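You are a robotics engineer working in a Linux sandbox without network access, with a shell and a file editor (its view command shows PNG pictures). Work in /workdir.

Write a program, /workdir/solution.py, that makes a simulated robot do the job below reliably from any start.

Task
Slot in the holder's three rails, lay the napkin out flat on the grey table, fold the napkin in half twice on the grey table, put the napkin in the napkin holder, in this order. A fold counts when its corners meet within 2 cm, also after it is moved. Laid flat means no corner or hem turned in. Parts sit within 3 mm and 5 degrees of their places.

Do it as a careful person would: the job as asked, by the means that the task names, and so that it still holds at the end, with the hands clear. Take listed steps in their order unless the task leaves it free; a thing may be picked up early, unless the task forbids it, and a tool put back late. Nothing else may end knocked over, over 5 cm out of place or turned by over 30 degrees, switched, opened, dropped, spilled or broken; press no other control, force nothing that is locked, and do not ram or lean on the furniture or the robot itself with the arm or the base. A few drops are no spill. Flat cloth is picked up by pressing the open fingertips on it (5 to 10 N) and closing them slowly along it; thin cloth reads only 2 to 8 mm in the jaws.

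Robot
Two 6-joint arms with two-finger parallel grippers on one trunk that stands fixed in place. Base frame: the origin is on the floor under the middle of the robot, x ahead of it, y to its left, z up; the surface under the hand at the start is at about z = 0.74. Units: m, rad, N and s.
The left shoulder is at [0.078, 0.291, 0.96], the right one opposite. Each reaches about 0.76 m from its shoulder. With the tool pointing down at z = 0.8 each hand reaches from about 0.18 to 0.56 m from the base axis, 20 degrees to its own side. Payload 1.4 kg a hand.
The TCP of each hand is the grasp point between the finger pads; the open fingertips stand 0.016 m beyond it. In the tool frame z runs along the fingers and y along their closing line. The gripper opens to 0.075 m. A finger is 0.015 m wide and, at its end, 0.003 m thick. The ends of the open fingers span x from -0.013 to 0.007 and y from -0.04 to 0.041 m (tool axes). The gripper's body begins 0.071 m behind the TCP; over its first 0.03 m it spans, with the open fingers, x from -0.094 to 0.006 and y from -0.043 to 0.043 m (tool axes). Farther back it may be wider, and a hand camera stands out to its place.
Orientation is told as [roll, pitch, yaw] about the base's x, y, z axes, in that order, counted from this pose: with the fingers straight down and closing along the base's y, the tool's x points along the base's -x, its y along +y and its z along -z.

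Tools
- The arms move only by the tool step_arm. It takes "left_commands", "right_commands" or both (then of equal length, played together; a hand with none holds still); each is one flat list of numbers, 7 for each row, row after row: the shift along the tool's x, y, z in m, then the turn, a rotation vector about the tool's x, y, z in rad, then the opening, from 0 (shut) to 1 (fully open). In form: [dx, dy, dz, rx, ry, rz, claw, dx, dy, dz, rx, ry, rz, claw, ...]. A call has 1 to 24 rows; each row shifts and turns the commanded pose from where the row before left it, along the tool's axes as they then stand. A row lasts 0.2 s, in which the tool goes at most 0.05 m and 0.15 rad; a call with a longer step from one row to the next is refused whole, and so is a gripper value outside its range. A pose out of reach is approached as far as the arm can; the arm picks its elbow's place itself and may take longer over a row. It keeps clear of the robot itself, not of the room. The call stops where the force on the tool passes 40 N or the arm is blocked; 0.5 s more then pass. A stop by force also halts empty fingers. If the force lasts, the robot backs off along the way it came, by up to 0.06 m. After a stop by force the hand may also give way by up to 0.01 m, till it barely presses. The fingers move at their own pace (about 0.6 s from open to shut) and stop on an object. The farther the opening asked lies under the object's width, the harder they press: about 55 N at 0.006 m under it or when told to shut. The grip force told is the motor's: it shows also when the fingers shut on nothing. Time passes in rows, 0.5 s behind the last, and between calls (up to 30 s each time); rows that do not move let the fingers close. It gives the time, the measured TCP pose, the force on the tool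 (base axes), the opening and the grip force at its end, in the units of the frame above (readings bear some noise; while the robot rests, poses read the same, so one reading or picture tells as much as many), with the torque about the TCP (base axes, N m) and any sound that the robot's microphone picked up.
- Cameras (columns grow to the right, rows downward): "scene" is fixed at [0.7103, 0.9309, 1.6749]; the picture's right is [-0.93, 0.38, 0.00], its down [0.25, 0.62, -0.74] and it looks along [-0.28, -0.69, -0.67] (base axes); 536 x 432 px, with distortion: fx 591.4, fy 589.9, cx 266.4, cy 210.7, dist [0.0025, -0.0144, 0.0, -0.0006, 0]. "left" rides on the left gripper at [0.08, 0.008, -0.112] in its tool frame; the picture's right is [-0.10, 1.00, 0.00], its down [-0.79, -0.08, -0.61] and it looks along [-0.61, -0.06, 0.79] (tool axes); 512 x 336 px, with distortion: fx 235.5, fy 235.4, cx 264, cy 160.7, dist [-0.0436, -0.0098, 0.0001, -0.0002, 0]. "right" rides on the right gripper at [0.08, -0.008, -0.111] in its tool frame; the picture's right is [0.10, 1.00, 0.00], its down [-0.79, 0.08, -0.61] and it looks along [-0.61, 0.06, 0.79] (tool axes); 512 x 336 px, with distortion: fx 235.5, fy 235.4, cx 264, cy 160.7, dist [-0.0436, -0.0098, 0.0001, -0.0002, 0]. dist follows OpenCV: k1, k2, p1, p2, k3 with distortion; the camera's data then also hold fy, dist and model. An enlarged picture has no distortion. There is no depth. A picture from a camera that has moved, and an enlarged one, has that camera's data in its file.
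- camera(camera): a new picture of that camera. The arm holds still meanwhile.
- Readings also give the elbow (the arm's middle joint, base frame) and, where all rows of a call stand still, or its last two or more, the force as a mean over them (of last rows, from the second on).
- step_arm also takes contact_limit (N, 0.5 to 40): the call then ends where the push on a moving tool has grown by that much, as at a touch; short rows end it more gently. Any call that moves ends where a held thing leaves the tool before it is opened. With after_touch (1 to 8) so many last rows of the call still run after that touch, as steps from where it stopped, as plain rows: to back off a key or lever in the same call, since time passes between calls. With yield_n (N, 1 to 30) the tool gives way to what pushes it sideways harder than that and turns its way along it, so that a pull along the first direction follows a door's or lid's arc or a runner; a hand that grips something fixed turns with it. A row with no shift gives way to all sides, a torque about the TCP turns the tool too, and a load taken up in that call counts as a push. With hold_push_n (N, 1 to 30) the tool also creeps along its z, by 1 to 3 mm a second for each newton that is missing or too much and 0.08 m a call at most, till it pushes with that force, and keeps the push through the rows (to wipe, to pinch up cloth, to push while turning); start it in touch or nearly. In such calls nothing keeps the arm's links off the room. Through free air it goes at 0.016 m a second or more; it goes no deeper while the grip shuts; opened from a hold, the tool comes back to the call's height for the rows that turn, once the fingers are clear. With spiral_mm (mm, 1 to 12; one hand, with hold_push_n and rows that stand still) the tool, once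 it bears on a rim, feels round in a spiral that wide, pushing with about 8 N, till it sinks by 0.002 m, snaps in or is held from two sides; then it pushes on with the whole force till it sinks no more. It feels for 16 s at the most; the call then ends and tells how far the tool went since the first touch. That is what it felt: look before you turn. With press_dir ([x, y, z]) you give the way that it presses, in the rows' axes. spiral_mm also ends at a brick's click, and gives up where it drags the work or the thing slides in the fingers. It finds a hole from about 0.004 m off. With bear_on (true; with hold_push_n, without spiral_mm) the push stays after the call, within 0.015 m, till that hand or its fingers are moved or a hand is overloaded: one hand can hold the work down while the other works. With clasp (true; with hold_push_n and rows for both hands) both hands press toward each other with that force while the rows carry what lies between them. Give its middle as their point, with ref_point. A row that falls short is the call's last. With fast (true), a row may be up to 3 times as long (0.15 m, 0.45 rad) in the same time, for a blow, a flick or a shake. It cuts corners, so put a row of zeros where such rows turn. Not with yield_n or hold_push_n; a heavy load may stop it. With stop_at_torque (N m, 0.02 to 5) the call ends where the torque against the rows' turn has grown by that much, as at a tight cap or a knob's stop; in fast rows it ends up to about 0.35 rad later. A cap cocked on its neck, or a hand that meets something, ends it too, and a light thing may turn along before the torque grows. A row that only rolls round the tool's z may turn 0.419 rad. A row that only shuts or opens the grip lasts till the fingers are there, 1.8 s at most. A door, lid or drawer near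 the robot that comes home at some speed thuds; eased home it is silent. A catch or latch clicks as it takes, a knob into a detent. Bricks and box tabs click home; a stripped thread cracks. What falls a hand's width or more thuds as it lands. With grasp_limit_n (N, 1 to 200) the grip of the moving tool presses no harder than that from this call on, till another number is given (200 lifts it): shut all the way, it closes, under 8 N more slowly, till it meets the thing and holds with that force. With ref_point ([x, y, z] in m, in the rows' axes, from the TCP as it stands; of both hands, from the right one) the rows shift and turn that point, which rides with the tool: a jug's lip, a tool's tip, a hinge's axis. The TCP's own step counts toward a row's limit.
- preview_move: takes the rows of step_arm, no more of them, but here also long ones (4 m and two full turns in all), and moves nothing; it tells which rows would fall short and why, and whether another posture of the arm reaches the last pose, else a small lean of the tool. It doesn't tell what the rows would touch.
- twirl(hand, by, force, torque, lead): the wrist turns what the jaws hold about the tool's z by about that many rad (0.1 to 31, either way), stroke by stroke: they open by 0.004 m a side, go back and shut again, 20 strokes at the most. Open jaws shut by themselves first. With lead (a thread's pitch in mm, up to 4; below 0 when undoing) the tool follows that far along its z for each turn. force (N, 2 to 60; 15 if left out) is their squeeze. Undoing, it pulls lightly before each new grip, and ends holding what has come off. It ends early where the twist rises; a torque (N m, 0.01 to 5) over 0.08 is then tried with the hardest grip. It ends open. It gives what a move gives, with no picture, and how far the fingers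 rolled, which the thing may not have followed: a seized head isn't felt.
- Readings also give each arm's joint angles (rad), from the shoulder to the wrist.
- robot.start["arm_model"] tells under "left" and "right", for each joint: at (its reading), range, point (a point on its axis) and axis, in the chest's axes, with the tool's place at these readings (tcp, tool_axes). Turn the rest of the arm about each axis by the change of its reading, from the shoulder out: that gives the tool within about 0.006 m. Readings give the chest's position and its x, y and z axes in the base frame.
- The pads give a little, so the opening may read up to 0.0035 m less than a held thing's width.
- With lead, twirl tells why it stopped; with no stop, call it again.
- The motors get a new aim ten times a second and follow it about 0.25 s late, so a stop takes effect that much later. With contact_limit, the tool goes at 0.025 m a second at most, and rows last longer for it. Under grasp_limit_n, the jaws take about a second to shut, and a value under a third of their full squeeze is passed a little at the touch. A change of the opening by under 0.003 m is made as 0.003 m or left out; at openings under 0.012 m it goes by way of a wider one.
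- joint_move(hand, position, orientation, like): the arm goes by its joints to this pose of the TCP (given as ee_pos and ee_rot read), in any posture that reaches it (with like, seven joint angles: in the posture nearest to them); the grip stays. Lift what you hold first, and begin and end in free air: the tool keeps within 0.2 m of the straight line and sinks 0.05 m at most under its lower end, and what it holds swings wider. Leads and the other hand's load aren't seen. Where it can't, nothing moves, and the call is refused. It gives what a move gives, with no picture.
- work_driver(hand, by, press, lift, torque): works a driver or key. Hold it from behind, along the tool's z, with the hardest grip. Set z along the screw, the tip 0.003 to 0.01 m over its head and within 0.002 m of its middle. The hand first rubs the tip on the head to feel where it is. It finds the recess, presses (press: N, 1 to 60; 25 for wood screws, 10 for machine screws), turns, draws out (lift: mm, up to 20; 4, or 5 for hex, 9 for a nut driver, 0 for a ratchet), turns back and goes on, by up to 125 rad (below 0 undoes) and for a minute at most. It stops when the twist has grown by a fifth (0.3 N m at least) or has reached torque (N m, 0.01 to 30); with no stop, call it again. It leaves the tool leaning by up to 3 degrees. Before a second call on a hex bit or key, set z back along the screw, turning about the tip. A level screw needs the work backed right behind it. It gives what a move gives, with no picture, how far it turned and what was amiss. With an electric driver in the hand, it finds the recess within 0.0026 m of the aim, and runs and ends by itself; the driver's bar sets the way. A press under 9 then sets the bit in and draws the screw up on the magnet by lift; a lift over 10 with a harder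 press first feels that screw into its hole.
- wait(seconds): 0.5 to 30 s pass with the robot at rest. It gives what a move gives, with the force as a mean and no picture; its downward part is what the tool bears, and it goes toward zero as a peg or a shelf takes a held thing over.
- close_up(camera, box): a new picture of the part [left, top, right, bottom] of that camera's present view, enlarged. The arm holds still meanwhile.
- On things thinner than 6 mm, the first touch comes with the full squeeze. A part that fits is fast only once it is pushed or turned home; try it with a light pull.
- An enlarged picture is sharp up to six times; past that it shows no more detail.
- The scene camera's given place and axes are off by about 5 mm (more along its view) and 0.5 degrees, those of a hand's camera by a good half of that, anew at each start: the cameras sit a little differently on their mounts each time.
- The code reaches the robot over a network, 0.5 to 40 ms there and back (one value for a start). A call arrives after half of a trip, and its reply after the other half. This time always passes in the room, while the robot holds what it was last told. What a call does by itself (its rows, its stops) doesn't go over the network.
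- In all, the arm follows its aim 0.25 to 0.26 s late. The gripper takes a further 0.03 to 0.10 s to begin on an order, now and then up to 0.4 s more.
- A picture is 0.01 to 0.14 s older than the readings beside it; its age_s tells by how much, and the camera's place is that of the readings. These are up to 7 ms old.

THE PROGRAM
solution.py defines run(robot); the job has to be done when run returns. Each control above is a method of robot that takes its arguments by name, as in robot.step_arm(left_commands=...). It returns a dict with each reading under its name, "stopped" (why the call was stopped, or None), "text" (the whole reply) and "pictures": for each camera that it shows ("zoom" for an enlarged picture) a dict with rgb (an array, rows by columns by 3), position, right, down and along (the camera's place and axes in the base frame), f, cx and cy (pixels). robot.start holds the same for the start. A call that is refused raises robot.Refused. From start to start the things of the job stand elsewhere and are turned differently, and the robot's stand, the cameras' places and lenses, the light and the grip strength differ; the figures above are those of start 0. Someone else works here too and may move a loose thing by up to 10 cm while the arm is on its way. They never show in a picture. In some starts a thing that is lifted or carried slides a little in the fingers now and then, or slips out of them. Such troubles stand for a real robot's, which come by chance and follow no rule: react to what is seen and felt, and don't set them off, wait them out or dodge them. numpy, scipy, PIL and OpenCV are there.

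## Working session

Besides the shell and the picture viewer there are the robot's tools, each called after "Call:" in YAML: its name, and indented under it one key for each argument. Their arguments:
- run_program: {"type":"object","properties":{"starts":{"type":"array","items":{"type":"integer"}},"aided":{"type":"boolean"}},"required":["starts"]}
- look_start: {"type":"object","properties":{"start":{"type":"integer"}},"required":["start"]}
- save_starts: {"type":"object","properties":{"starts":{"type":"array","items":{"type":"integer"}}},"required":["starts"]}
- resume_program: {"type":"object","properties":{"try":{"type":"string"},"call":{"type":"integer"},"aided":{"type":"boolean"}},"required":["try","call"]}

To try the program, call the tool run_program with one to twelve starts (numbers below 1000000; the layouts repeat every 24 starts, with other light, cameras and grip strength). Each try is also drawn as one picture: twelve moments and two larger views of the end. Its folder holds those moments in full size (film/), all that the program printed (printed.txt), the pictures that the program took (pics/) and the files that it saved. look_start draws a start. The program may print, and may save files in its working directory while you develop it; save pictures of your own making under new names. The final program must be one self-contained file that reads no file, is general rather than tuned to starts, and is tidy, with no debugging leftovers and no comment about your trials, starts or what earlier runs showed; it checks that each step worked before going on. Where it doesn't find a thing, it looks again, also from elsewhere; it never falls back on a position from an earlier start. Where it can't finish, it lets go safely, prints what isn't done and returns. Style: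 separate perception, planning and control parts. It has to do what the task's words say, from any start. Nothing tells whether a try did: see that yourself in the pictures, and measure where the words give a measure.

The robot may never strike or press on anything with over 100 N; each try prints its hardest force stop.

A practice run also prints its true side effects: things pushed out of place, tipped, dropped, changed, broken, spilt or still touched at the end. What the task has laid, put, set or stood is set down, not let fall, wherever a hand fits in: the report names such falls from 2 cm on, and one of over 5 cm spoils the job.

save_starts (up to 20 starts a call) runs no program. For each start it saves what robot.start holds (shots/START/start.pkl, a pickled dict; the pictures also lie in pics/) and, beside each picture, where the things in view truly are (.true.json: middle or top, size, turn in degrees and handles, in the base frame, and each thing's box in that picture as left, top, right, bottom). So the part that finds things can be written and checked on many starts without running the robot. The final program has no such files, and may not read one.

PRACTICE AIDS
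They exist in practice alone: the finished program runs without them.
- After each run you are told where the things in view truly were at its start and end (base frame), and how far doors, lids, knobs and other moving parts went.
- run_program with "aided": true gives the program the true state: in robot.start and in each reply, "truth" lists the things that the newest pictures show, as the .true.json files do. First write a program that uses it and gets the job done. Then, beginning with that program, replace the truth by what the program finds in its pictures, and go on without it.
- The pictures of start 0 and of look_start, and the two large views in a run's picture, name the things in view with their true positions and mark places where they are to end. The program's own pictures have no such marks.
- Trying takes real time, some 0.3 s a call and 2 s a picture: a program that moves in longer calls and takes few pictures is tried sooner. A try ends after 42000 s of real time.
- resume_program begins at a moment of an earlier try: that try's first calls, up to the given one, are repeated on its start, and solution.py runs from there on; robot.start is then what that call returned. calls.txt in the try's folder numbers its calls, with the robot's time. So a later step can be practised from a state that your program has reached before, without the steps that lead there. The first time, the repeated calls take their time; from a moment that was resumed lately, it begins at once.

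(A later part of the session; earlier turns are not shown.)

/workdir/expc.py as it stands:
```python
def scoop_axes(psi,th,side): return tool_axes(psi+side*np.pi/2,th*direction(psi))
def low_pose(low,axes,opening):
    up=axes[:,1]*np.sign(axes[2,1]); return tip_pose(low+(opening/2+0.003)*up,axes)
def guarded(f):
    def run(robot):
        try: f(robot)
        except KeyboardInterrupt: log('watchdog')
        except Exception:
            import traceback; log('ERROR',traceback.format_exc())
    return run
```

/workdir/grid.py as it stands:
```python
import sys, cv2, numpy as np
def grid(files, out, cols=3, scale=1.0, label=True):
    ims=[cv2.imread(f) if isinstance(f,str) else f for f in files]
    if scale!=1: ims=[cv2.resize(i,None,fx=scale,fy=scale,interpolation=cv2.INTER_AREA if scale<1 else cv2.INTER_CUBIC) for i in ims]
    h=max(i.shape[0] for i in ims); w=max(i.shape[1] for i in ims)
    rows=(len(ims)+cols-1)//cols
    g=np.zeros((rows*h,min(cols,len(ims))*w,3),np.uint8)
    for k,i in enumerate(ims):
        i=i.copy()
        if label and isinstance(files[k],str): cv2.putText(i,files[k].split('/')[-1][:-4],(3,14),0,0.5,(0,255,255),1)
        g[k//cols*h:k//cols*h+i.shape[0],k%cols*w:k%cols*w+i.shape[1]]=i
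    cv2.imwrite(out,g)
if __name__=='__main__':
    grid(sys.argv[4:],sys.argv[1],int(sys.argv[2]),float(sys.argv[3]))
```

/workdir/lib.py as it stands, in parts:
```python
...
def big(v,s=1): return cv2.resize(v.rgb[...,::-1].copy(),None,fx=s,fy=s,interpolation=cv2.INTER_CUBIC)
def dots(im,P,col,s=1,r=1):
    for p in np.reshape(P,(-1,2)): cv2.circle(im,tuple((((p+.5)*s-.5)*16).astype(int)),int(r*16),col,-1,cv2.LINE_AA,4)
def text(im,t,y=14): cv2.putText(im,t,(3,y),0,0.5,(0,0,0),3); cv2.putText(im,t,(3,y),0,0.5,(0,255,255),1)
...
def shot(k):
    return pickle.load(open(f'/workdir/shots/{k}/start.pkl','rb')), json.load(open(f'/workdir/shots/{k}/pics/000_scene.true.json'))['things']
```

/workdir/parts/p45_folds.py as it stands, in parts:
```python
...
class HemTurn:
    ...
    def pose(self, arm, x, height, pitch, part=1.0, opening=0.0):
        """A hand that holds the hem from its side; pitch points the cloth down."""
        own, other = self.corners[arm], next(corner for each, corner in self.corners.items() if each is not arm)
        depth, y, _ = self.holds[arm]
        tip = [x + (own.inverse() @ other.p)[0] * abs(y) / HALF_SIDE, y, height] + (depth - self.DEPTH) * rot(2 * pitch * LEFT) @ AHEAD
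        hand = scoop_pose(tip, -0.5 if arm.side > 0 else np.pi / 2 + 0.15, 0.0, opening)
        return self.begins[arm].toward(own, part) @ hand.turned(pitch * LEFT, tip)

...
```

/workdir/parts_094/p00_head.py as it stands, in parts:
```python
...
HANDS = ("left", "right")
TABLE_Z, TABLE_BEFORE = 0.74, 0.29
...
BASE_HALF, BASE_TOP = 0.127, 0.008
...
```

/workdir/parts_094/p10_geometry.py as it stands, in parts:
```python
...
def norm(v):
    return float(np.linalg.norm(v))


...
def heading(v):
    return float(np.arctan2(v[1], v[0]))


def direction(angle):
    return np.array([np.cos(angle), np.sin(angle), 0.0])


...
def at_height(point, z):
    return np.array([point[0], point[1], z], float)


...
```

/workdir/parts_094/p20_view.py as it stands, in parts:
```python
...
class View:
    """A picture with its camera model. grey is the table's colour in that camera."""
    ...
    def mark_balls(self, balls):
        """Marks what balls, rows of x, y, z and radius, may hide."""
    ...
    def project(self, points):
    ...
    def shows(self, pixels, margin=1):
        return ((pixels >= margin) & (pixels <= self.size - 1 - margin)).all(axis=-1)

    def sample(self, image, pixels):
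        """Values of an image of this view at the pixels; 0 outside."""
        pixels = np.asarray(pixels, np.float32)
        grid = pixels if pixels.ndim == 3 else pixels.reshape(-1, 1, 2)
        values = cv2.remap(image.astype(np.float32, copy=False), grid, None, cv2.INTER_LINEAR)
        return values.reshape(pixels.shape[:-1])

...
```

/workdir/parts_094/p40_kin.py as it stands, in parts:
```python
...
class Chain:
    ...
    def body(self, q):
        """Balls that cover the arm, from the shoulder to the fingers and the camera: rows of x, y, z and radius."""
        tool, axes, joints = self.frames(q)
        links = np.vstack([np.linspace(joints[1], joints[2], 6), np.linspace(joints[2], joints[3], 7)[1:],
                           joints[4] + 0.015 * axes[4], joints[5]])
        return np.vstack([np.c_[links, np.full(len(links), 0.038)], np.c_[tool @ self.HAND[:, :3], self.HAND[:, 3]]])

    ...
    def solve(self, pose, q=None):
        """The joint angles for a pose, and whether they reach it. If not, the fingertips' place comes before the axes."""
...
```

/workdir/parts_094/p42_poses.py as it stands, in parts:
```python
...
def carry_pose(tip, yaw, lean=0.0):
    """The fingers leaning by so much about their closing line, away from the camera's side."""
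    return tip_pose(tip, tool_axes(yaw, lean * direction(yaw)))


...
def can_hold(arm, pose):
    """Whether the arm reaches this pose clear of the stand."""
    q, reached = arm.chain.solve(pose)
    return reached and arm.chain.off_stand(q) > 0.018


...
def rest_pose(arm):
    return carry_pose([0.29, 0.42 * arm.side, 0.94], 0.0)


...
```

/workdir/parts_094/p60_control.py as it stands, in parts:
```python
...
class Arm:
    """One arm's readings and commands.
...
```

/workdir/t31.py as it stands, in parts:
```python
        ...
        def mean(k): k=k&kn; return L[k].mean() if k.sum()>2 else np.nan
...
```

```bash
cd /workdir && cat parts/p42* parts/p44* parts/p45* parts/p34*; sed -n '/def body/,$p' parts/p40*
```

```text
def tip_pose(tip, axes):
    """The tool's pose that has its fingertips at this point."""
    return Pose(np.asarray(tip, float) - axes @ FINGERTIP, axes)


def outward(arm, point):
    return direction(heading(np.asarray(point) - arm.chain.base))


def carry_pose(tip, yaw, lean=0.0):
    """The fingers leaning by so much about their closing line, away from the camera's side."""
    return tip_pose(tip, tool_axes(yaw, lean * direction(yaw)))


def arms_apart(joints):
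    """The gap between two arms at these joint angles."""
    return balls_apart(*(arm.chain.body(q) for arm, q in joints.items()))


def clearance(poses):
    return arms_apart({arm: arm.chain.solve(pose)[0] for arm, pose in poses.items()})


def route_clearance(joints, stages):
    """The least gap between the arms, or one and the stand, on swings through stages of joint angles."""
    gaps = []
    for stage in stages:
        for part in np.linspace(0.1, 1, 10):
            now = {arm: q + part * (stage.get(arm, q) - q) for arm, q in joints.items()}
            gaps += [arms_apart(now)] + [arm.chain.off_stand(now[arm]) + 0.013 for arm in stage]
        joints = {**joints, **stage}
    return min(gaps)


def plan_route(joints, goals, idle):
    """Stages of poses that take the arms from these joint angles to their goals, clear of the robot. Idle arms may make way."""
    singly = [{arm: pose} for arm, pose in goals.items()]
    aside = {arm: rest_pose(arm) for arm in joints if arm in goals or arm in idle}
    halfway = {arm: arm.chain.forward((joints[arm] + arm.chain.solve(pose)[0]) / 2) for arm, pose in goals.items()}
    routes = [[goals], singly, singly[::-1]]
    routes += [[{arm: pose.shifted([out, 0.0, 0.0]) for arm, pose in halfway.items()}, goals] for out in (0.05, 0.1)]
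    routes += [[{arm: pose}, goals] for arm, pose in aside.items()] + [[aside, goals]]
    best = (-np.inf, None)
    for route in routes:
        gap = route_clearance(joints, [{arm: arm.chain.solve(pose)[0] for arm, pose in stage.items()} for stage in route])
        best = (gap, route) if gap > best[0] + 0.003 else best
        if gap > 0.025:
            break
    if best[0] < .025 or best[1] is not routes[0]: log(f'  ROUTE gap {best[0]:.3f}', [i for i, r in enumerate(routes) if r is best[1]], [[a.name for a in s] for s in best[1]])  #DEV
    return best[1]


def off_holder(arm, q, holder):
    """How far the hand, but for its fingertips, keeps from the holder."""
    balls = np.delete(arm.chain.body(q)[9:], 8, axis=0)
    return min(off_box(balls, holder, (BASE_HALF, BASE_HALF, POST_TOP)), balls_apart(balls, np.c_[holder @ PEARLS, [0.011] * 4]))


def can_hold(arm, pose):
    """Whether the arm reaches this pose clear of the stand."""
    q, reached = arm.chain.solve(pose)
    return reached and arm.chain.off_stand(q) > 0.018


def arching(begin, end, part, up):
    """The pose that has gone part of the way from one pose to another, and up of the way in height."""
    pose = begin.toward(end, part)
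    return Pose(at_height(pose.p, begin.toward(end, up).p[2]), pose.R)


def can_pinch(arm, pose, holder):
    """Whether the arm reaches this low pose with something to spare, clear of the stand and the holder."""
    wrist = pose @ [-0.044, 0.0, -0.185] - arm.chain.base
    if norm(wrist[:2]) > 0.55 or abs(wrap(tool_yaw(pose) - heading(wrist))) > 2.0:
        return False
    q, reached = arm.chain.solve(pose.shifted(0.008 * outward(arm, pose.p)))
    return reached and arm.chain.off_stand(q) > 0.022 and off_holder(arm, q, holder) > 0.003


def pinch_pose(arm, point, yaw, swerve, holder, lean=0.0):
    """A reachable pose with both fingertips level at this point, turned from yaw by swerve at most, and its cost.

    It leans by lean or more, if it can."""
    turns = np.arange(-int(swerve / 0.13), int(swerve / 0.13) + 1) * 0.13
    for cost, turn, lean in sorted((abs(turn) + 0.8 * abs(part - lean), turn, part) for turn in turns
                                   for part in np.arange(-6, 7) * 0.1):
        pose = carry_pose(point, yaw + turn, lean)
        if can_pinch(arm, pose, holder):
            return pose, cost
    return None, np.inf


def view_pose(arm, target, yaw, height, slant=0.31):
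    """A reachable pose from which the arm's camera, about so high, sees the target clear of the fingers."""
    sight = unit([-0.3, 0.0, 0.95])
    for back in np.arange(0.0, 0.4, 0.03):
        for lift in (height, height - 0.03, height - 0.06):
            eye = target + lift * (UP - slant * direction(yaw)) - back * outward(arm, target)
            eye[0] = max(eye[0], NEAREST_X)
            axes = tool_axes(yaw)
            turn = np.cross(axes @ sight, unit(target - eye))
            axes = rot(unit(turn) * np.arcsin(norm(turn))) @ axes
            pose = Pose(eye - axes @ arm.mount.p, axes)
            q, reached = arm.chain.solve(pose)
            if reached and pose.p[0] > NEAREST_X and pose.p[2] > TABLE_Z + 0.1 and arm.chain.off_stand(q) > 0.02:
                return pose
    return None


def rest_pose(arm):
    return carry_pose([0.29, 0.42 * arm.side, 0.94], 0.0)


def tool_yaw(pose):
    """The yaw that tool_axes takes for this pose, lean aside."""
    lean = np.cross(-UP, pose.R[:, 2])
    upright = rot(-unit(lean) * np.arccos(np.clip(-pose.R[2, 2], -1, 1))) @ pose.R
    return heading(-upright[:, 0])


# =============================================================================
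# Planning: where to take the napkin
# =============================================================================

class Grip:
    """A pinch of cloth next to a tip of its outline. It raises a pleat along the hem that runs most nearly toward `toward`.

    Wide jaws take all layers, narrow ones often just the uppermost."""

    WIDE, NARROW, CREST = 0.068, 0.046, 0.046

    def __init__(self, arm, corner, toward, opening):
        self.arm, self.corner, self.toward, self.opening = arm, corner, toward, opening
        self.pose, self.cost = None, np.inf

    @property
    def point(self):
        return self.pose @ FINGERTIP

    @property
    def at_corner(self):
        return self.corner.flaw < 2.6

    @property
    def hem(self):
        return max(self.corner.hems, key=lambda hem: hem @ self.toward) if self.at_corner else self.toward

    def plan(self, cloth, holder, lean=0.0):
        """Finds how the hand can stand at the tip, and where. Tells whether it can."""
        point = at_height(self.corner.point + 0.06 * self.corner.inward - 0.028 * self.hem, TABLE_Z)
        self.pose, self.cost = pinch_pose(self.arm, point, heading(self.hem), 1.6, holder, lean)
        if self.cost > 0.6:
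            pose, cost = pinch_pose(self.arm, point, heading(-self.hem), 0.55, holder, -lean)
            if cost + 0.3 < self.cost:
                self.pose, self.cost = pose, cost + 0.3
        return self.pose is not None and self.place(cloth, holder)

    def place(self, cloth, holder, margin=0.006):
        """Shifts the pinch to the place nearest to the tip that has both fingers on the cloth. Tells whether there is one."""
        tip, closing = self.corner.point, self.pose.R[:, 1]
        inset = self.CREST - margin if self.at_corner else self.opening / 2 + 0.003
        pads = np.array([side * inset * closing + s * unit(np.cross(closing, UP)) for side in (-1, 1) for s in (-0.006, 0.006)])
        shifts = Chart((-0.07, -0.07), (0.07, 0.07), 0.002).points(0.0).reshape(-1, 3)
        depth = ndimage.distance_transform_edt(cloth) * TABLE_CHART.cell
        index = TABLE_CHART.index((tip + shifts)[:, None] + pads)
        fits = ndimage.map_coordinates(depth, np.moveaxis(index, -1, 0), order=1).min(axis=1) > margin
        fits &= np.abs(holder.inverse() @ ((tip + shifts)[:, None] + pads))[..., :2].max(axis=-1).min(axis=1) > BASE_HALF + 0.012
        fits &= ((tip + shifts)[:, None] + pads)[..., 0].min(axis=1) > holder.p[0] - TABLE_BEFORE + 0.005
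        if not fits.any():
            return False
        point = at_height(tip + shifts[fits][np.linalg.norm(shifts[fits], axis=1).argmin()], TABLE_Z)
        pose = tip_pose(point, self.pose.R)
        if not can_pinch(self.arm, pose, holder):
            pose = pinch_pose(self.arm, point, tool_yaw(pose), 0.27, holder)[0]
        self.pose = self.pose if pose is None else pose
        return pose is not None


def backed_off(pose, back=0.09):
    return pose.shifted(-back * pose.R[:, 2])


def hovering(pose):
    return pose.shifted(0.08 * UP)


def grip_choices(napkin):
    """The corner-like tips, and the outermost points all round."""
    choices = [corner for corner in napkin.corners if corner.flaw < 3.5]
    for angle in np.arange(0, 2 * np.pi, np.pi / 8):
        tip = napkin.points[(napkin.points @ direction(angle)).argmax()]
        if all(norm(tip - other.point) > 0.03 for other in choices):
            inward = unit(napkin.points[np.linalg.norm(napkin.points - tip, axis=1) < 0.04].mean(axis=0) - tip)
            choices.append(Corner(tip, inward, (rot(0.7 * UP) @ inward, rot(-0.7 * UP) @ inward), 4.5))
    return choices


def hem_side(napkin, one, two):
    """The direction, square to the line between two tips, in which less cloth lies beyond it, and how far that reaches."""
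    normal = unit(np.cross(two.point - one.point, UP))
    return min(((sign * normal, ((napkin.points - one.point) @ (sign * normal)).max()) for sign in (1, -1)), key=lambda side: side[1])


def tip_cost(corner, shun):
    """Small for a tip that looks like one of the napkin's own corners. shun lists places, each with a cost of its own."""
    return 2.25 * np.log(np.clip(corner.flaw, 0.8, 4.5)) + sum(cost for place, cost in shun if norm(corner.point - place) < 0.06)


def likely_hems(napkin, shun):
    """Pairs of tips, the left one first, each with a cost that is small if they may well be the corners of one hem."""
    pairs, share = [], napkin.area / NAPKIN_SIDE ** 2
    for one, two in itertools.combinations(sorted(grip_choices(napkin), key=lambda corner: -corner.point[1]), 2):
        spare = norm(two.point - one.point) - NAPKIN_SIDE
        if spare > -0.18:
            cost = share * (47 * hem_side(napkin, one, two)[1] + 36 * max(0.0, -spare)) + 66 * np.clip(spare - 0.01, 0.0, 0.1)
            pairs.append((cost + tip_cost(one, shun) + tip_cost(two, shun) + 3 * share * unit(two.point - one.point)[1], one, two))
    return sorted(pairs, key=lambda pair: pair[0])


def choose_grips(napkin, hems, arms, holder, opening):
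    """The cost of the likeliest of these hems that the hands reach, and a grip for each hand on it. None if they reach none."""
    best = (np.inf, None)
    for cost, one, two in hems[:12]:
        line, outer = unit(two.point - one.point), hem_side(napkin, one, two)[0]
        if cost > best[0] or line[1] > -0.1:
            continue
        grips = [Grip(arm, corner, unit(arm.side * line + 0.35 * outer * (corner.flaw < 2.6)), opening) for arm, corner in zip(arms, (one, two))]
        for lean in (0.0, 0.3, 0.6):
            if not all(grip.plan(napkin.mask, holder, lean) for grip in grips):
                break
            if clearance({grip.arm: grip.pose for grip in grips}) > 0.035:
                best = min(best, (cost + sum(2 * max(0.0, grip.cost - 0.4) for grip in grips), grips), key=lambda pair: pair[0])
                break
    return best


def bring_within_reach(napkin, one, two, holder):
    """The motion of the napkin on the table that sets these two tips abreast before the hands, beside the holder."""
    turn = Pose().turned(np.clip(wrap(np.pi / 2 - heading(one.point - two.point)), -0.8, 0.8) * UP, napkin.centre)
    tips, points = turn @ np.array([one.point, two.point]), turn @ napkin.points
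    ahead = max(np.clip(tips[:, 0].mean(), 0.32, 0.47) - tips[:, 0].mean(), holder.p[0] - TABLE_BEFORE - 0.03 - points[:, 0].min())
    aside = min(-0.06 - tips[:, 1].mean(), holder.p[1] - BASE_HALF - 0.03 - points[:, 1].max())
    return turn.shifted([ahead, aside, 0.0])


def plan_slide(arms, spots, motion, holder):
    """An arm, and its poses that take one of these spots along with a motion. None if no arm can."""
    for spot in spots:
        frames = [Pose(spot).toward(motion @ Pose(spot), part) for part in (0.0, 0.33, 0.67, 1.0)]
        for arm in sorted(arms, key=lambda arm: norm(frames[1].p + frames[2].p - 2 * arm.chain.base)):
            for turn in (0.0, 0.5, -0.5, 1.0, -1.0, 1.5, -1.5):
                yaw = heading(outward(arm, frames[1].p)) - motion.yaw / 2 + turn
                poses = [pinch_pose(arm, frame.p, yaw + frame.yaw, 0.0, holder)[0] for frame in frames]
                if None not in poses:
                    return arm, poses
    return None


def trails_near(grips, napkin):
    """Whether the napkin lies on the robot's side of the hands, once these stand abreast."""
    return np.cross(grips[1].point - grips[0].point, napkin.centre - grips[0].point)[2] < 0


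def choose_tow(napkin, arms, holder, opening, shun):
    """A grip for one hand, on the likeliest corner that it reaches, in a list that is empty if there is none."""
    for corner in sorted(grip_choices(napkin), key=lambda corner: tip_cost(corner, shun)):
        for arm in sorted(arms, key=lambda arm: norm((corner.point - arm.chain.base)[:2])):
            grip = Grip(arm, corner, outward(arm, corner.point), opening)
            if grip.plan(napkin.mask, holder):
                return [grip]
    return []


# =============================================================================
# Planning: the folds
# =============================================================================

HALF_SIDE = NAPKIN_SIDE / 2
AHEAD, LEFT = direction(0.0), direction(np.pi / 2)


def half_place(holder):
    """Where the halved napkin is to lie for both hands to reach its near end: x runs along it, y from its crease to its hems."""
    corner = [0.39, min(holder.p[1] - np.interp(holder.p[0], (0.45, 0.49), (0.205, 0.17)), 0.02), TABLE_Z]
    return flat_pose(corner, -0.55) @ Pose([HALF_SIDE, -HALF_SIDE / 2, 0.0])


class CreasePoses:
    """The poses of hands that hold the first crease, on its way from the pinched line to its place.

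    The frames' x point at the hems. BITE is how far the cloth reaches up between the fingers."""

    BITE = 0.02

    def __init__(self, left, right, place):
        self.end = place @ flat_pose([0.0, -HALF_SIDE / 2, 0.0], np.pi / 2)
        self.line = flat_pose(at_height((left.tip + right.tip) / 2, TABLE_Z + 0.012), heading(left.tip - right.tip) - np.pi / 2)
        self.holds = {arm: self.line.inverse() @ tip_pose(at_height(arm.tip, (arm.goal @ FINGERTIP)[2]), arm.pose.R) for arm in (left, right)}

    def station(self, arm, back, height, tilt=0.5):
        """The hand so far before the end and so high, its fingers pointing at the hems by as near to tilt as they can."""
        poses = [self.end @ Pose([self.BITE + back, 0.0, height], rot([0.0, -each, 0.0])) @ self.holds[arm]
                 for each in sorted(np.arange(-4, 12) * 0.1, key=lambda other: abs(other - tilt))]
        return next((pose for pose in poses if can_hold(arm, pose)), poses[0])

    def path(self, arm):
        """Up till both halves hang free, and then back and down so that they trail."""
        free = HALF_SIDE - 0.028
        top = self.station(arm, free + 0.12, free + 0.042)
        return ([arching(self.line @ self.holds[arm], top, part, up) for part, up in ((0.0, 0.35), (0.15, 0.7), (0.4, 1.0), (0.7, 1.0), (1.0, 1.0))],
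                [self.station(arm, *where) for where in ((free - 0.03, free - 0.015), (0.012, 0.025), (-0.003, 0.012))])


def scoop_pose(lower_tip, way, roll, opening, lean=1.04):
    """A hand that points this way with one finger over the other, as flat as the table lets it.

    At no roll the camera is on its left, and roll takes it down."""
    axes = tool_axes(way - np.pi / 2 + roll, lean * direction(way))
    return tip_pose(np.asarray(lower_tip) + (opening / 2 + 0.002) * np.sign(axes[2, 1]) * axes[:, 1], axes)


class HemPoses:
    """The hands' poses for the second fold, in the frame of the halved napkin's near open corner.

    The right hand takes the end of the crease and lifts it. The left one straddles the hem where that hangs steeply,
    runs along it to the corner and takes both layers by their faces."""

    HOLD, GRIP = np.array([0.034, 0.028 - HALF_SIDE, 0.0]), np.array([0.016, -0.045, 0.009])

    @classmethod
    def lifting(cls, height, along, room):
        """The right hand with the crease, so high and so far along the hem; room, from 0 to 1, turns it out of the other's way."""
        return scoop_pose(cls.HOLD + [0.0, along, height], np.pi / 2 + 0.15 + 0.25 * room, -0.7 * room, 0.0, 1.04 + 0.16 * room)

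    @staticmethod
    def tracing(tip, part=1.0, opening=JAW_TRAVEL):
        """The left hand, from part 0 with its jaws across the hanging hem to part 1 with one finger over the other."""
        return scoop_pose(tip, -0.15 - 0.35 * part, 0.89 * (1 - part), opening)


class HemTurn:
    """The way of the held hem in the second fold: up, away from the robot while the free half trails, and back over that half.

    corners has, for each hand, the frame of the lower corner that its own is to meet, and holds where its fingertip lies from its own.
    PATH lists legs: a speed, stations of x, height, pitch and the part of the way gone to the corners' frames, and how far
    from their places the corners are then looked for."""

    PATH = ((0.02, ((0.03, 0.1, 0.4, 0.0), (0.0, 0.22, 0.7, 0.4), (-0.11, 0.32, 0.7)), 0.0),
            (0.015, ((0.02, 0.275, 0.7), (0.12, 0.21, 0.6), (0.17, 0.16, 0.5), (0.13, 0.12, 0.4)), 0.08),
            (0.012, ((0.08, 0.065, 0.1),), 0.045),
            (0.012, ((0.03, 0.012, 0.0),), 0.0))
    DEPTH = 0.036

    def __init__(self, frame, holds):
        self.holds = holds
        self.begins = {arm: frame @ Pose(((frame.inverse() @ arm.goal @ FINGERTIP)[1] - hold[1]) * LEFT) for arm, hold in holds.items()}
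        self.corners = {arm: flat_pose(frame.p + [0.01, -0.01, 0.0], -0.3) @ Pose(0.079 * (arm.side - 1) * LEFT) for arm in holds}

    @property
    def place(self):
        one, other = self.corners.values()
        return one.toward(other, 0.5) @ flat_pose([HALF_SIDE / 2, 0.0, 0.0], np.pi)

    def aim(self, seen):
        """Moves the frames to where the corners were seen. One that was not seen goes with the other."""
        log('  lower', {a.name: None if s is None else (s[:2] * 1000).round() for a, s in seen.items()})  #DEV
        found = [shift for shift in seen.values() if shift is not None]
        mean = np.mean(found or [np.zeros(3)], axis=0)
        for arm, shift in seen.items():
            self.corners[arm] @= Pose(mean if shift is None else mean + np.clip(shift - mean, -0.015 * AHEAD, 0.015 * AHEAD))

    def pose(self, arm, x, height, pitch, part=1.0, opening=0.0):
        """A hand that holds the hem from its side; pitch points the cloth down."""
        own, other = self.corners[arm], next(corner for each, corner in self.corners.items() if each is not arm)
        depth, y, _ = self.holds[arm]
        tip = [x + (own.inverse() @ other.p)[0] * abs(y) / HALF_SIDE, y, height] + (depth - self.DEPTH) * rot(2 * pitch * LEFT) @ AHEAD
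        hand = scoop_pose(tip, -0.5 if arm.side > 0 else np.pi / 2 + 0.15, 0.0, opening)
        return self.begins[arm].toward(own, part) @ hand.turned(pitch * LEFT, tip)

    def leaving(self, arm, aside, opening):
        return self.pose(arm, 0.03 - aside / 8, 0.011, 0.0, 1.0, opening).shifted(aside * arm.side * self.corners[arm].R[:, 1])


def cloth_across(view, point, across):
    """From where to where the cloth crosses the line through this point. None if it does not."""
    steps = np.arange(-70, 71) * 0.001
    cloth = steps[ndimage.binary_opening(view.sample(view.purple, view.project(point + steps[:, None] * across)) > 0.12, np.ones(2))]
    return cloth[[0, -1]] if len(cloth) else None


def hems_beside(sight, frame):
    """How far the cloth reaches to either side along this frame's x. None if one of its ends does not show."""
    x, y, _ = np.moveaxis(frame.inverse() @ TABLE_CHART.points(sight.z), -1, 0)
    rim = x[sight.rim & (np.abs(y) < 0.012) & (np.abs(x) > 0.08) & (np.abs(x) < 0.21)]
    ends = [rim[rim < 0], rim[rim > 0]]
    return np.array([np.median(end) for end in ends]) if min(map(len, ends)) > 3 else None


def outer_corner(view, frame, side, height, reach):
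    """Where in this frame the cloth's corner lies that points to -x and to this side along y. None if none shows within reach."""
    rows, columns = np.nonzero(ndimage.binary_opening(view.purple > 0.14, np.ones((3, 3))))
    pixels = np.c_[columns, rows]
    points = view.on_level(pixels, TABLE_Z + height)
    local = frame.inverse() @ points
    near = np.flatnonzero((np.abs(local[:, :2]) < reach + 0.04).all(axis=1) & ((points - view.pose.p) @ view.pose.R[:, 2] > 0))
    tip = near[np.argsort(local[near, 0] - 0.8 * side * local[near, 1])[:5]]
    if len(near) < 300 or not view.shows(pixels[tip], 3).all() or np.abs(local[tip, :2]).max() > reach:
        return None
    return at_height(local[tip].mean(axis=0), 0.0)
    def body(self, q):
        """Balls that cover the arm, from the shoulder to the fingers and the camera: rows of x, y, z and radius."""
        tool, axes, joints = self.frames(q)
        links = np.vstack([np.linspace(joints[1], joints[2], 6), np.linspace(joints[2], joints[3], 7)[1:],
                           joints[4] + 0.015 * axes[4], joints[5]])
        return np.vstack([np.c_[links, np.full(len(links), 0.038)], np.c_[tool @ self.HAND[:, :3], self.HAND[:, 3]]])

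    def off_stand(self, q):
        """How far the hand keeps from the robot's stand, its shelf and its mast, and from its own upper arm."""
        balls = self.body(q)
        return min(off_box(balls[9:], Pose([0.0, 0.0, STAND_Z]), (STAND_FRONT, 1.0, STAND_HALF)),
                   off_box(balls[9:], Pose(), (0.035, 0.035, 2.0)), balls_apart(balls[:5], balls[14:]) - 0.008)

    def offset_by(self, offsets):
        """This chain for joints that truly stand so much beyond their readings."""
        other = copy.copy(self)
        other.zero = self.zero - offsets
        return other

    def solve(self, pose, q=None):
        """The joint angles for a pose, and whether they reach it. If not, the fingertips' place comes before the axes."""
        watch()  #DEV
        tip = pose @ FINGERTIP
        if q is None:
            side, out = self.axes[0, 2], heading(pose @ [-0.044, 0, -0.166] - self.base)
            roll = wrap(heading(pose.R[:, 1]) - np.pi / 2 - out)
            q = np.array([side * out, 0.5, 1.6, 0.8, np.pi / 2, -side * roll])
        q = np.clip(q, self.low, self.high)
        aim = pose.R
        for count in range(34):
            tool, slopes = self.jacobian(q, FINGERTIP)
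            aim = tool.R if count == 28 else aim
            error = np.r_[tip - tool @ FINGERTIP, rotvec(aim @ tool.R.T)]
            if norm(error) < 1e-4:
                break
            weights = np.r_[[1.0] * 3, [0.1 if count < 4 else 0.03] * 3]
            slopes, pull, free = slopes * weights[:, None], error * weights, np.ones(6, bool)
            for _ in range(3):
                step = np.linalg.solve((slopes * free).T @ (slopes * free) + 5e-5 * np.eye(6), (slopes * free).T @ pull)
                stuck = (q <= self.low) & (step < 0) | (q >= self.high) & (step > 0)
                if not stuck.any():
                    break
                free &= ~stuck
            room = np.where(step > 0, self.high - q, q - self.low) + 1e-4
            step *= min(1.0, (np.minimum(room + (room < 2e-4), 0.4) / np.maximum(np.abs(step), 1e-9)).min())
            q = np.clip(q + step * (0.5 if 10 < count < 28 else 1.0), self.low, self.high)
        return q, norm(error[:3]) < 1e-3 and norm(rotvec(pose.R @ tool.R.T)) < 4e-3

    def nearest(self, pose):
        """The reachable pose that is nearest to this one."""
        return self.forward(self.solve(pose)[0])

    def reaches(self, pose):
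        return self.solve(pose)[1]
```

```bash
cd /workdir && cat hm.py; cat > t73.py <<'E'
from lib import *
rows=[]; ims=[]
for k in range(1008,1056):
    s,th=shot(k); v=View(s['pictures']['scene']); H=[t for t in th if t['name']=='napkin holder' and 'centre' in t]
    if not H: print(k,'no holder'); continue
    Hp=np.array(H[0]['centre']); mid=np.array([.41,min(Hp[1]-BASE_HALF-.04,.04)-.165,TABLE_Z])
    arms=[Arm(n,s) for n in HANDS]; out=[]
    P=np.array([mid+[x,y,0] for x in np.linspace(-.2,.2,9) for y in np.linspace(-.2,.2,9)]); Q=np.array([at_height(Hp,TABLE_Z)+[x,y,0] for x in np.linspace(-.12,.12,7) for y in np.linspace(-.12,.12,7)])
    for a in arms:
        v.fingers[:]=False; v.mark_balls(a.chain.body(a.chain.solve(rest_pose(a))[0])); out+=[round((v.sample(v.fingers,v.project(X))>0).mean(),2) for X in (P,Q)]
    d=v.pose.p-mid
    rows.append((k%24,k,v.pose.p.round(2).tolist(),round(norm(d),2),'el',round(np.degrees(np.arcsin(d[2]/norm(d)))),'az',round(np.degrees(heading(d))),'f',round(v.focal[0]),'in',round(v.shows(v.project(P)).mean(),2),round(v.shows(v.project(Q)).mean(),2),'hid',*out))
    if k<1032:
        im=big(v); dots(im,v.project(P),(0,255,0)); text(im,str(k%24)); ims.append(cv2.resize(im,(320,258)))
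for r in sorted(rows): print(*r)
grid(ims,'view/a.png',6)
E
python t73.py
```

```text
from lib import *
from scipy.spatial import cKDTree
exec(open('expc.py').read())
st=pickle.load(open(glob.glob('shots/*/start.pkl')[0],'rb'))
L,R=[Arm(h,st) for h in HANDS]
def box(lo,hi,n=.008): return np.stack(np.meshgrid(*[np.linspace(a,b,max(2,int((b-a)/n)+1)) for a,b in zip(lo,hi)]),-1).reshape(-1,3)
F=np.array(FINGER_SHAPE); w=np.random.RandomState(0).dirichlet([.25]*len(F),400); F=np.vstack([F,w@F])
BODY=np.vstack([box((-.094,-.043,-.101),(.006,.043,-.071)),box((-.078,-.033,-.2),(-.01,.033,-.1)),box((0,-.012,-.13),(.1,.012,-.11)),box((.068,-.02,-.135),(.103,.02,-.1))])
def cloud(p,op): return p@np.vstack([BODY,F+[0,op/2,0],(F+[0,op/2,0])*[1,-1,1]])
def gap(p,op,q,oq): return cKDTree(cloud(p,op)).query(cloud(q,oq))[0].min()
1026 no holder
0 1008 [0.79, -0.51, 1.39] 0.85 el 50 az -46 f 452 in 0.99 1.0 hid 0.0 0.0 0.0 0.0
0 1032 [0.72, 0.55, 1.52] 1.08 el 46 az 66 f 493 in 1.0 0.86 hid 0.0 0.0 0.0 0.0
1 1009 [0.7, -0.61, 1.84] 1.24 el 63 az -59 f 591 in 0.98 1.0 hid 0.0 0.0 0.05 0.0
1 1033 [0.65, 0.67, 1.53] 1.15 el 44 az 74 f 521 in 1.0 0.92 hid 0.0 0.0 0.0 0.0
2 1010 [0.8, -0.34, 1.58] 0.95 el 62 az -29 f 414 in 1.0 1.0 hid 0.0 0.0 0.0 0.0
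2 1034 [0.8, 0.53, 1.47] 1.06 el 43 az 59 f 533 in 1.0 0.8 hid 0.0 0.0 0.0 0.0
3 1011 [0.64, 0.76, 1.39] 1.12 el 35 az 75 f 519 in 1.0 0.92 hid 0.0 0.0 0.0 0.0
3 1035 [0.73, -0.46, 1.41] 0.82 el 55 az -46 f 467 in 0.93 1.0 hid 0.0 0.0 0.0 0.0
4 1012 [0.5, 0.7, 1.37] 1.04 el 37 az 84 f 482 in 1.0 0.98 hid 0.19 0.0 0.0 0.0
4 1036 [0.66, 0.58, 1.45] 1.03 el 43 az 71 f 561 in 1.0 0.92 hid 0.0 0.0 0.0 0.0
5 1013 [0.54, 0.66, 1.44] 1.06 el 41 az 80 f 591 in 1.0 1.0 hid 0.02 0.0 0.0 0.0
5 1037 [0.74, 0.65, 1.33] 1.03 el 35 az 67 f 524 in 1.0 0.88 hid 0.0 0.0 0.0 0.0
6 1014 [0.75, 0.22, 1.63] 1.05 el 57 az 53 f 537 in 1.0 0.86 hid 0.0 0.0 0.0 0.0
6 1038 [0.74, 0.29, 1.6] 1.06 el 54 az 57 f 482 in 1.0 0.94 hid 0.0 0.0 0.0 0.0
7 1015 [0.54, 0.67, 1.34] 1.01 el 36 az 81 f 506 in 1.0 0.92 hid 0.06 0.0 0.0 0.0
7 1039 [0.64, -0.63, 1.34] 0.82 el 47 az -65 f 501 in 0.96 1.0 hid 0.0 0.0 0.0 0.0
8 1016 [0.75, 0.33, 1.53] 1.0 el 52 az 56 f 506 in 1.0 0.84 hid 0.0 0.0 0.0 0.0
8 1040 [0.68, 0.56, 1.36] 1.0 el 38 az 70 f 591 in 1.0 0.9 hid 0.0 0.0 0.0 0.0
9 1017 [0.58, 0.49, 1.58] 1.05 el 53 az 75 f 470 in 1.0 0.92 hid 0.0 0.0 0.0 0.0
9 1041 [0.65, 0.63, 1.4] 1.03 el 40 az 73 f 499 in 1.0 0.92 hid 0.0 0.0 0.0 0.0
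10 1018 [0.72, -0.37, 1.56] 0.9 el 66 az -32 f 423 in 0.96 1.0 hid 0.0 0.0 0.01 0.0
10 1042 [0.66, 0.56, 1.34] 0.98 el 38 az 71 f 591 in 0.99 0.9 hid 0.0 0.0 0.0 0.0
11 1019 [0.77, 0.61, 1.46] 1.09 el 41 az 64 f 556 in 1.0 0.84 hid 0.0 0.0 0.0 0.0
11 1043 [0.73, -0.89, 1.59] 1.18 el 46 az -67 f 591 in 1.0 1.0 hid 0.0 0.0 0.04 0.0
12 1020 [0.46, 0.77, 1.37] 1.09 el 35 az 87 f 486 in 1.0 1.0 hid 0.41 0.0 0.0 0.0
12 1044 [0.77, 0.66, 1.33] 1.04 el 34 az 65 f 527 in 1.0 0.84 hid 0.0 0.0 0.0 0.0
13 1021 [0.19, -1.06, 1.58] 1.24 el 43 az -104 f 591 in 1.0 1.0 hid 0.0 0.0 0.38 0.82
13 1045 [0.64, 0.96, 1.5] 1.39 el 33 az 79 f 591 in 1.0 1.0 hid 0.05 0.0 0.0 0.0
14 1022 [0.1, 0.71, 1.5] 1.17 el 41 az 110 f 473 in 1.0 1.0 hid 0.85 0.63 0.0 0.0
14 1046 [0.75, -0.24, 1.57] 0.9 el 67 az -19 f 434 in 0.95 1.0 hid 0.0 0.0 0.0 0.0
15 1023 [0.8, 0.26, 1.63] 1.07 el 57 az 48 f 522 in 1.0 0.9 hid 0.0 0.0 0.0 0.0
15 1047 [0.82, 0.59, 1.37] 1.07 el 36 az 62 f 536 in 1.0 0.92 hid 0.0 0.0 0.0 0.0
16 1024 [0.63, 0.43, 1.58] 1.04 el 54 az 68 f 532 in 1.0 0.94 hid 0.0 0.0 0.0 0.0
16 1048 [0.7, -0.58, 1.4] 0.86 el 51 az -57 f 451 in 0.99 1.0 hid 0.0 0.0 0.0 0.0
17 1025 [0.75, -0.52, 1.38] 0.83 el 51 az -50 f 474 in 0.96 1.0 hid 0.0 0.0 0.0 0.0
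17 1049 [0.14, 0.79, 1.4] 1.16 el 35 az 106 f 555 in 1.0 0.98 hid 0.69 0.49 0.0 0.0
18 1050 [0.75, 0.58, 1.44] 1.05 el 42 az 64 f 516 in 1.0 0.86 hid 0.0 0.0 0.0 0.0
19 1027 [-0.01, 0.96, 1.6] 1.45 el 36 az 111 f 591 in 1.0 1.0 hid 0.74 0.69 0.0 0.0
19 1051 [0.77, -0.17, 1.61] 0.94 el 67 az -7 f 443 in 0.99 1.0 hid 0.0 0.0 0.0 0.0
20 1028 [0.74, -0.32, 1.62] 0.96 el 67 az -30 f 407 in 1.0 1.0 hid 0.0 0.0 0.0 0.0
20 1052 [0.7, -0.42, 1.58] 0.94 el 64 az -45 f 424 in 1.0 1.0 hid 0.0 0.0 0.0 0.0
21 1029 [0.78, -0.44, 1.55] 0.93 el 61 az -35 f 446 in 1.0 1.0 hid 0.0 0.0 0.0 0.0
21 1053 [0.58, 0.52, 1.5] 1.05 el 47 az 77 f 483 in 1.0 0.92 hid 0.0 0.0 0.0 0.0
22 1030 [0.75, 0.57, 1.41] 1.03 el 41 az 64 f 536 in 1.0 0.84 hid 0.0 0.0 0.0 0.0
22 1054 [0.74, 0.33, 1.61] 1.03 el 57 az 54 f 507 in 1.0 0.86 hid 0.0 0.0 0.0 0.0
23 1031 [0.75, 0.52, 1.38] 1.01 el 39 az 64 f 527 in 1.0 0.82 hid 0.0 0.0 0.0 0.0
23 1055 [0.57, 0.65, 1.35] 1.04 el 36 az 79 f 507 in 1.0 0.92 hid 0.0 0.0 0.0 0.0
```

View /workdir/view/a.png

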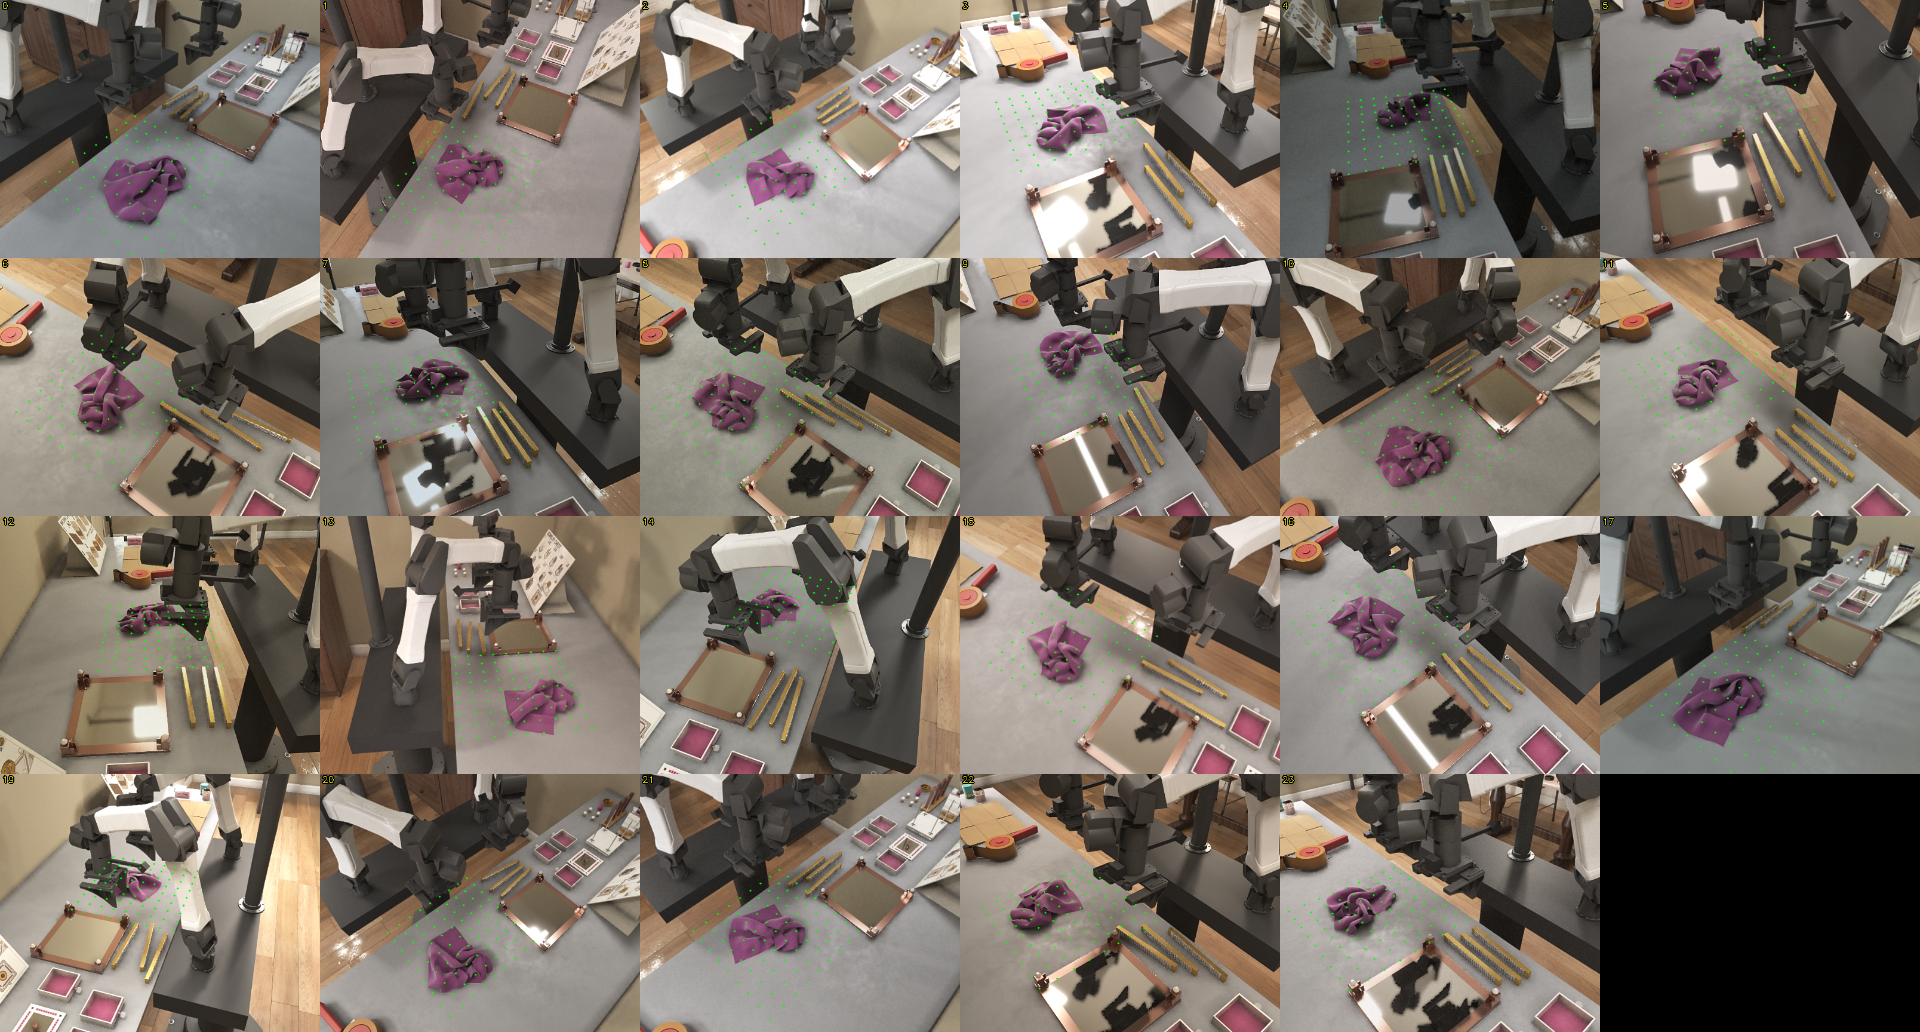

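```bash
cd /workdir && cat > t74.py <<'E'
from lib import *
seen={}
for k in range(1008,1056):
    s,th=shot(k); H=[t for t in th if t['name']=='napkin holder' and 'centre' in t]
    if not H: continue
    for t in th:
        if 'centre' in t and 'rail' not in t['name'] and t['name']!='napkin': seen.setdefault(t['name'],[]).append(np.r_[np.array(t['centre'])-at_height(H[0]['centre'],TABLE_Z),t.get('size',[0,0,0]),t.get('foot_top_z',[0,0])[1]])
for n,v in seen.items(): v=np.array(v); print(n,len(v),v.min(0).round(2),v.max(0).round(2))
for k in (1012,1020,1021,1022,1049,1027,1015,1045,1009):
    s,th=shot(k); v=View(s['pictures']['scene']); H=[t for t in th if t['name']=='napkin holder' and 'centre' in t]
    Hp=np.array(H[0]['centre']); mid=np.array([.41,min(Hp[1]-BASE_HALF-.04,.04)-.165,TABLE_Z])
    a=Arm('left' if v.pose.p[1]>0 else 'right',s); res=[]
    P=np.array([mid+[x,y,0] for x in np.linspace(-.19,.19,9) for y in np.linspace(-.19,.19,9)]); Q=np.array([at_height(Hp,TABLE_Z)+[x,y,0] for x in np.linspace(-.1,.1,7) for y in np.linspace(-.1,.1,7)])
    for ang in np.arange(-.9,1.8,.3):
      for r in (.2,.26,.34,.44):
        for z in (.88,.95):
          p=carry_pose(at_height(a.chain.base+r*direction(ang*a.side),z),ang*a.side*.7)
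          if not can_hold(a,p): continue
          v.fingers[:]=False; v.mark_balls(a.chain.body(a.chain.solve(p)[0])); res.append([round((v.sample(v.fingers,v.project(X))>0).mean(),2) for X in (P,Q)]+[round(ang,1),r,z])
    res=np.array(res); print(k,v.pose.p.round(2),'\n ',res[np.argsort(res[:,0]+.02*np.abs(res[:,2]-.5))[:4]].tolist(),'\n ',res[np.argsort(res[:,1]+.02*np.abs(res[:,2]-.5))[:3]].tolist())
print(a.chain.low,a.chain.high)
E
python t74.py
```

```text
napkin holder 47 [0.   0.   0.03 0.25 0.25 0.05 0.79] [0.   0.   0.03 0.25 0.25 0.05 0.79]
little drawer 104 [-0.2   0.21  0.02  0.09  0.12  0.03  0.77] [-0.04  0.38  0.02  0.09  0.12  0.03  0.77]
chest top 11 [-0.04  0.35  0.02  0.13  0.11  0.03  0.77] [-0.03  0.35  0.02  0.13  0.11  0.03  0.77]
red tape gun 1 [-0.09 -0.78  0.03  0.31  0.12  0.06  0.8 ] [-0.09 -0.78  0.03  0.31  0.12  0.06  0.8 ]
1012 [0.5  0.7  1.37] 
  [[0.0, 0.0, 0.6, 0.2, 0.95], [0.0, 0.0, 0.6, 0.26, 0.88], [0.0, 0.0, 0.6, 0.2, 0.88], [0.0, 0.0, 0.9, 0.2, 0.95]] 
  [[0.0, 0.0, 0.6, 0.2, 0.95], [0.0, 0.0, 0.6, 0.26, 0.88], [0.02, 0.0, 0.6, 0.26, 0.95]]
1020 [0.46 0.77 1.37] 
  [[0.0, 0.0, 0.9, 0.34, 0.88], [0.0, 0.0, 0.9, 0.44, 0.88], [0.0, 0.0, 0.9, 0.2, 0.95], [0.0, 0.0, 0.9, 0.2, 0.88]] 
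  [[0.01, 0.0, 0.6, 0.2, 0.95], [0.05, 0.0, 0.6, 0.26, 0.88], [0.19, 0.0, 0.6, 0.26, 0.95]]
1021 [ 0.19 -1.06  1.58] 
  [[0.0, 0.59, -0.3, 0.34, 0.95], [0.0, 0.49, -0.3, 0.26, 0.95], [0.0, 0.0, 1.5, 0.34, 0.95], [0.0, 0.0, 1.5, 0.44, 0.88]] 
  [[0.26, 0.0, 0.9, 0.2, 0.95], [0.79, 0.0, 0.9, 0.44, 0.88], [0.3, 0.0, 0.9, 0.2, 0.88]]
1022 [0.1  0.71 1.5 ] 
  [[0.0, 0.8, 0.9, 0.44, 0.88], [0.0, 0.0, 1.2, 0.44, 0.88], [0.0, 0.0, 1.5, 0.26, 0.95], [0.0, 0.0, 1.5, 0.26, 0.88]] 
  [[0.83, 0.0, -0.0, 0.26, 0.95], [0.79, 0.0, -0.0, 0.34, 0.95], [0.95, 0.0, -0.0, 0.2, 0.95]]
1049 [0.14 0.79 1.4 ] 
  [[0.0, 0.0, 1.5, 0.2, 0.95], [0.0, 0.0, 1.5, 0.26, 0.95], [0.0, 0.0, 1.5, 0.34, 0.95], [0.0, 0.0, 1.5, 0.44, 0.88]] 
  [[0.69, 0.0, -0.0, 0.26, 0.95], [0.46, 0.0, -0.0, 0.34, 0.95], [0.78, 0.0, -0.0, 0.2, 0.88]]
1027 [-0.01  0.96  1.6 ] 
  [[0.0, 0.0, 1.8, 0.44, 0.88], [0.01, 0.0, 1.5, 0.44, 0.88], [0.01, 0.0, 1.8, 0.34, 0.88], [0.02, 0.0, 1.8, 0.34, 0.95]] 
  [[0.6, 0.0, -0.3, 0.2, 0.95], [0.72, 0.0, -0.3, 0.2, 0.88], [0.68, 0.0, -0.3, 0.34, 0.88]]
1015 [0.54 0.67 1.34] 
  [[0.0, 0.0, 0.6, 0.2, 0.95], [0.0, 0.33, 0.6, 0.44, 0.88], [0.0, 0.08, 0.6, 0.34, 0.95], [0.0, 0.06, 0.6, 0.34, 0.88]] 
  [[0.0, 0.0, 0.6, 0.2, 0.95], [0.0, 0.0, 0.6, 0.26, 0.88], [0.0, 0.0, 0.6, 0.26, 0.95]]
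1045 [0.64 0.96 1.5 ] 
  [[0.0, 0.0, 0.6, 0.2, 0.95], [0.0, 0.0, 0.6, 0.26, 0.88], [0.0, 0.0, 0.6, 0.26, 0.95], [0.0, 0.0, 0.6, 0.2, 0.88]] 
  [[0.0, 0.0, 0.6, 0.2, 0.95], [0.0, 0.0, 0.6, 0.26, 0.88], [0.06, 0.0, 0.6, 0.34, 0.95]]
1009 [ 0.7  -0.61  1.84] 
  [[0.0, 0.0, 0.6, 0.2, 0.95], [0.0, 0.0, 0.6, 0.44, 0.88], [0.0, 0.0, 0.6, 0.34, 0.95], [0.0, 0.0, 0.6, 0.34, 0.88]] 
  [[0.0, 0.0, 0.6, 0.2, 0.95], [0.0, 0.0, 0.6, 0.44, 0.88], [0.0, 0.0, 0.6, 0.34, 0.95]]
[-2.5331 -1.4759  0.4902 -1.4859  0.0849 -1.9795] [2.9694 1.9995 3.0043 1.4859 3.0567 1.9795]
```

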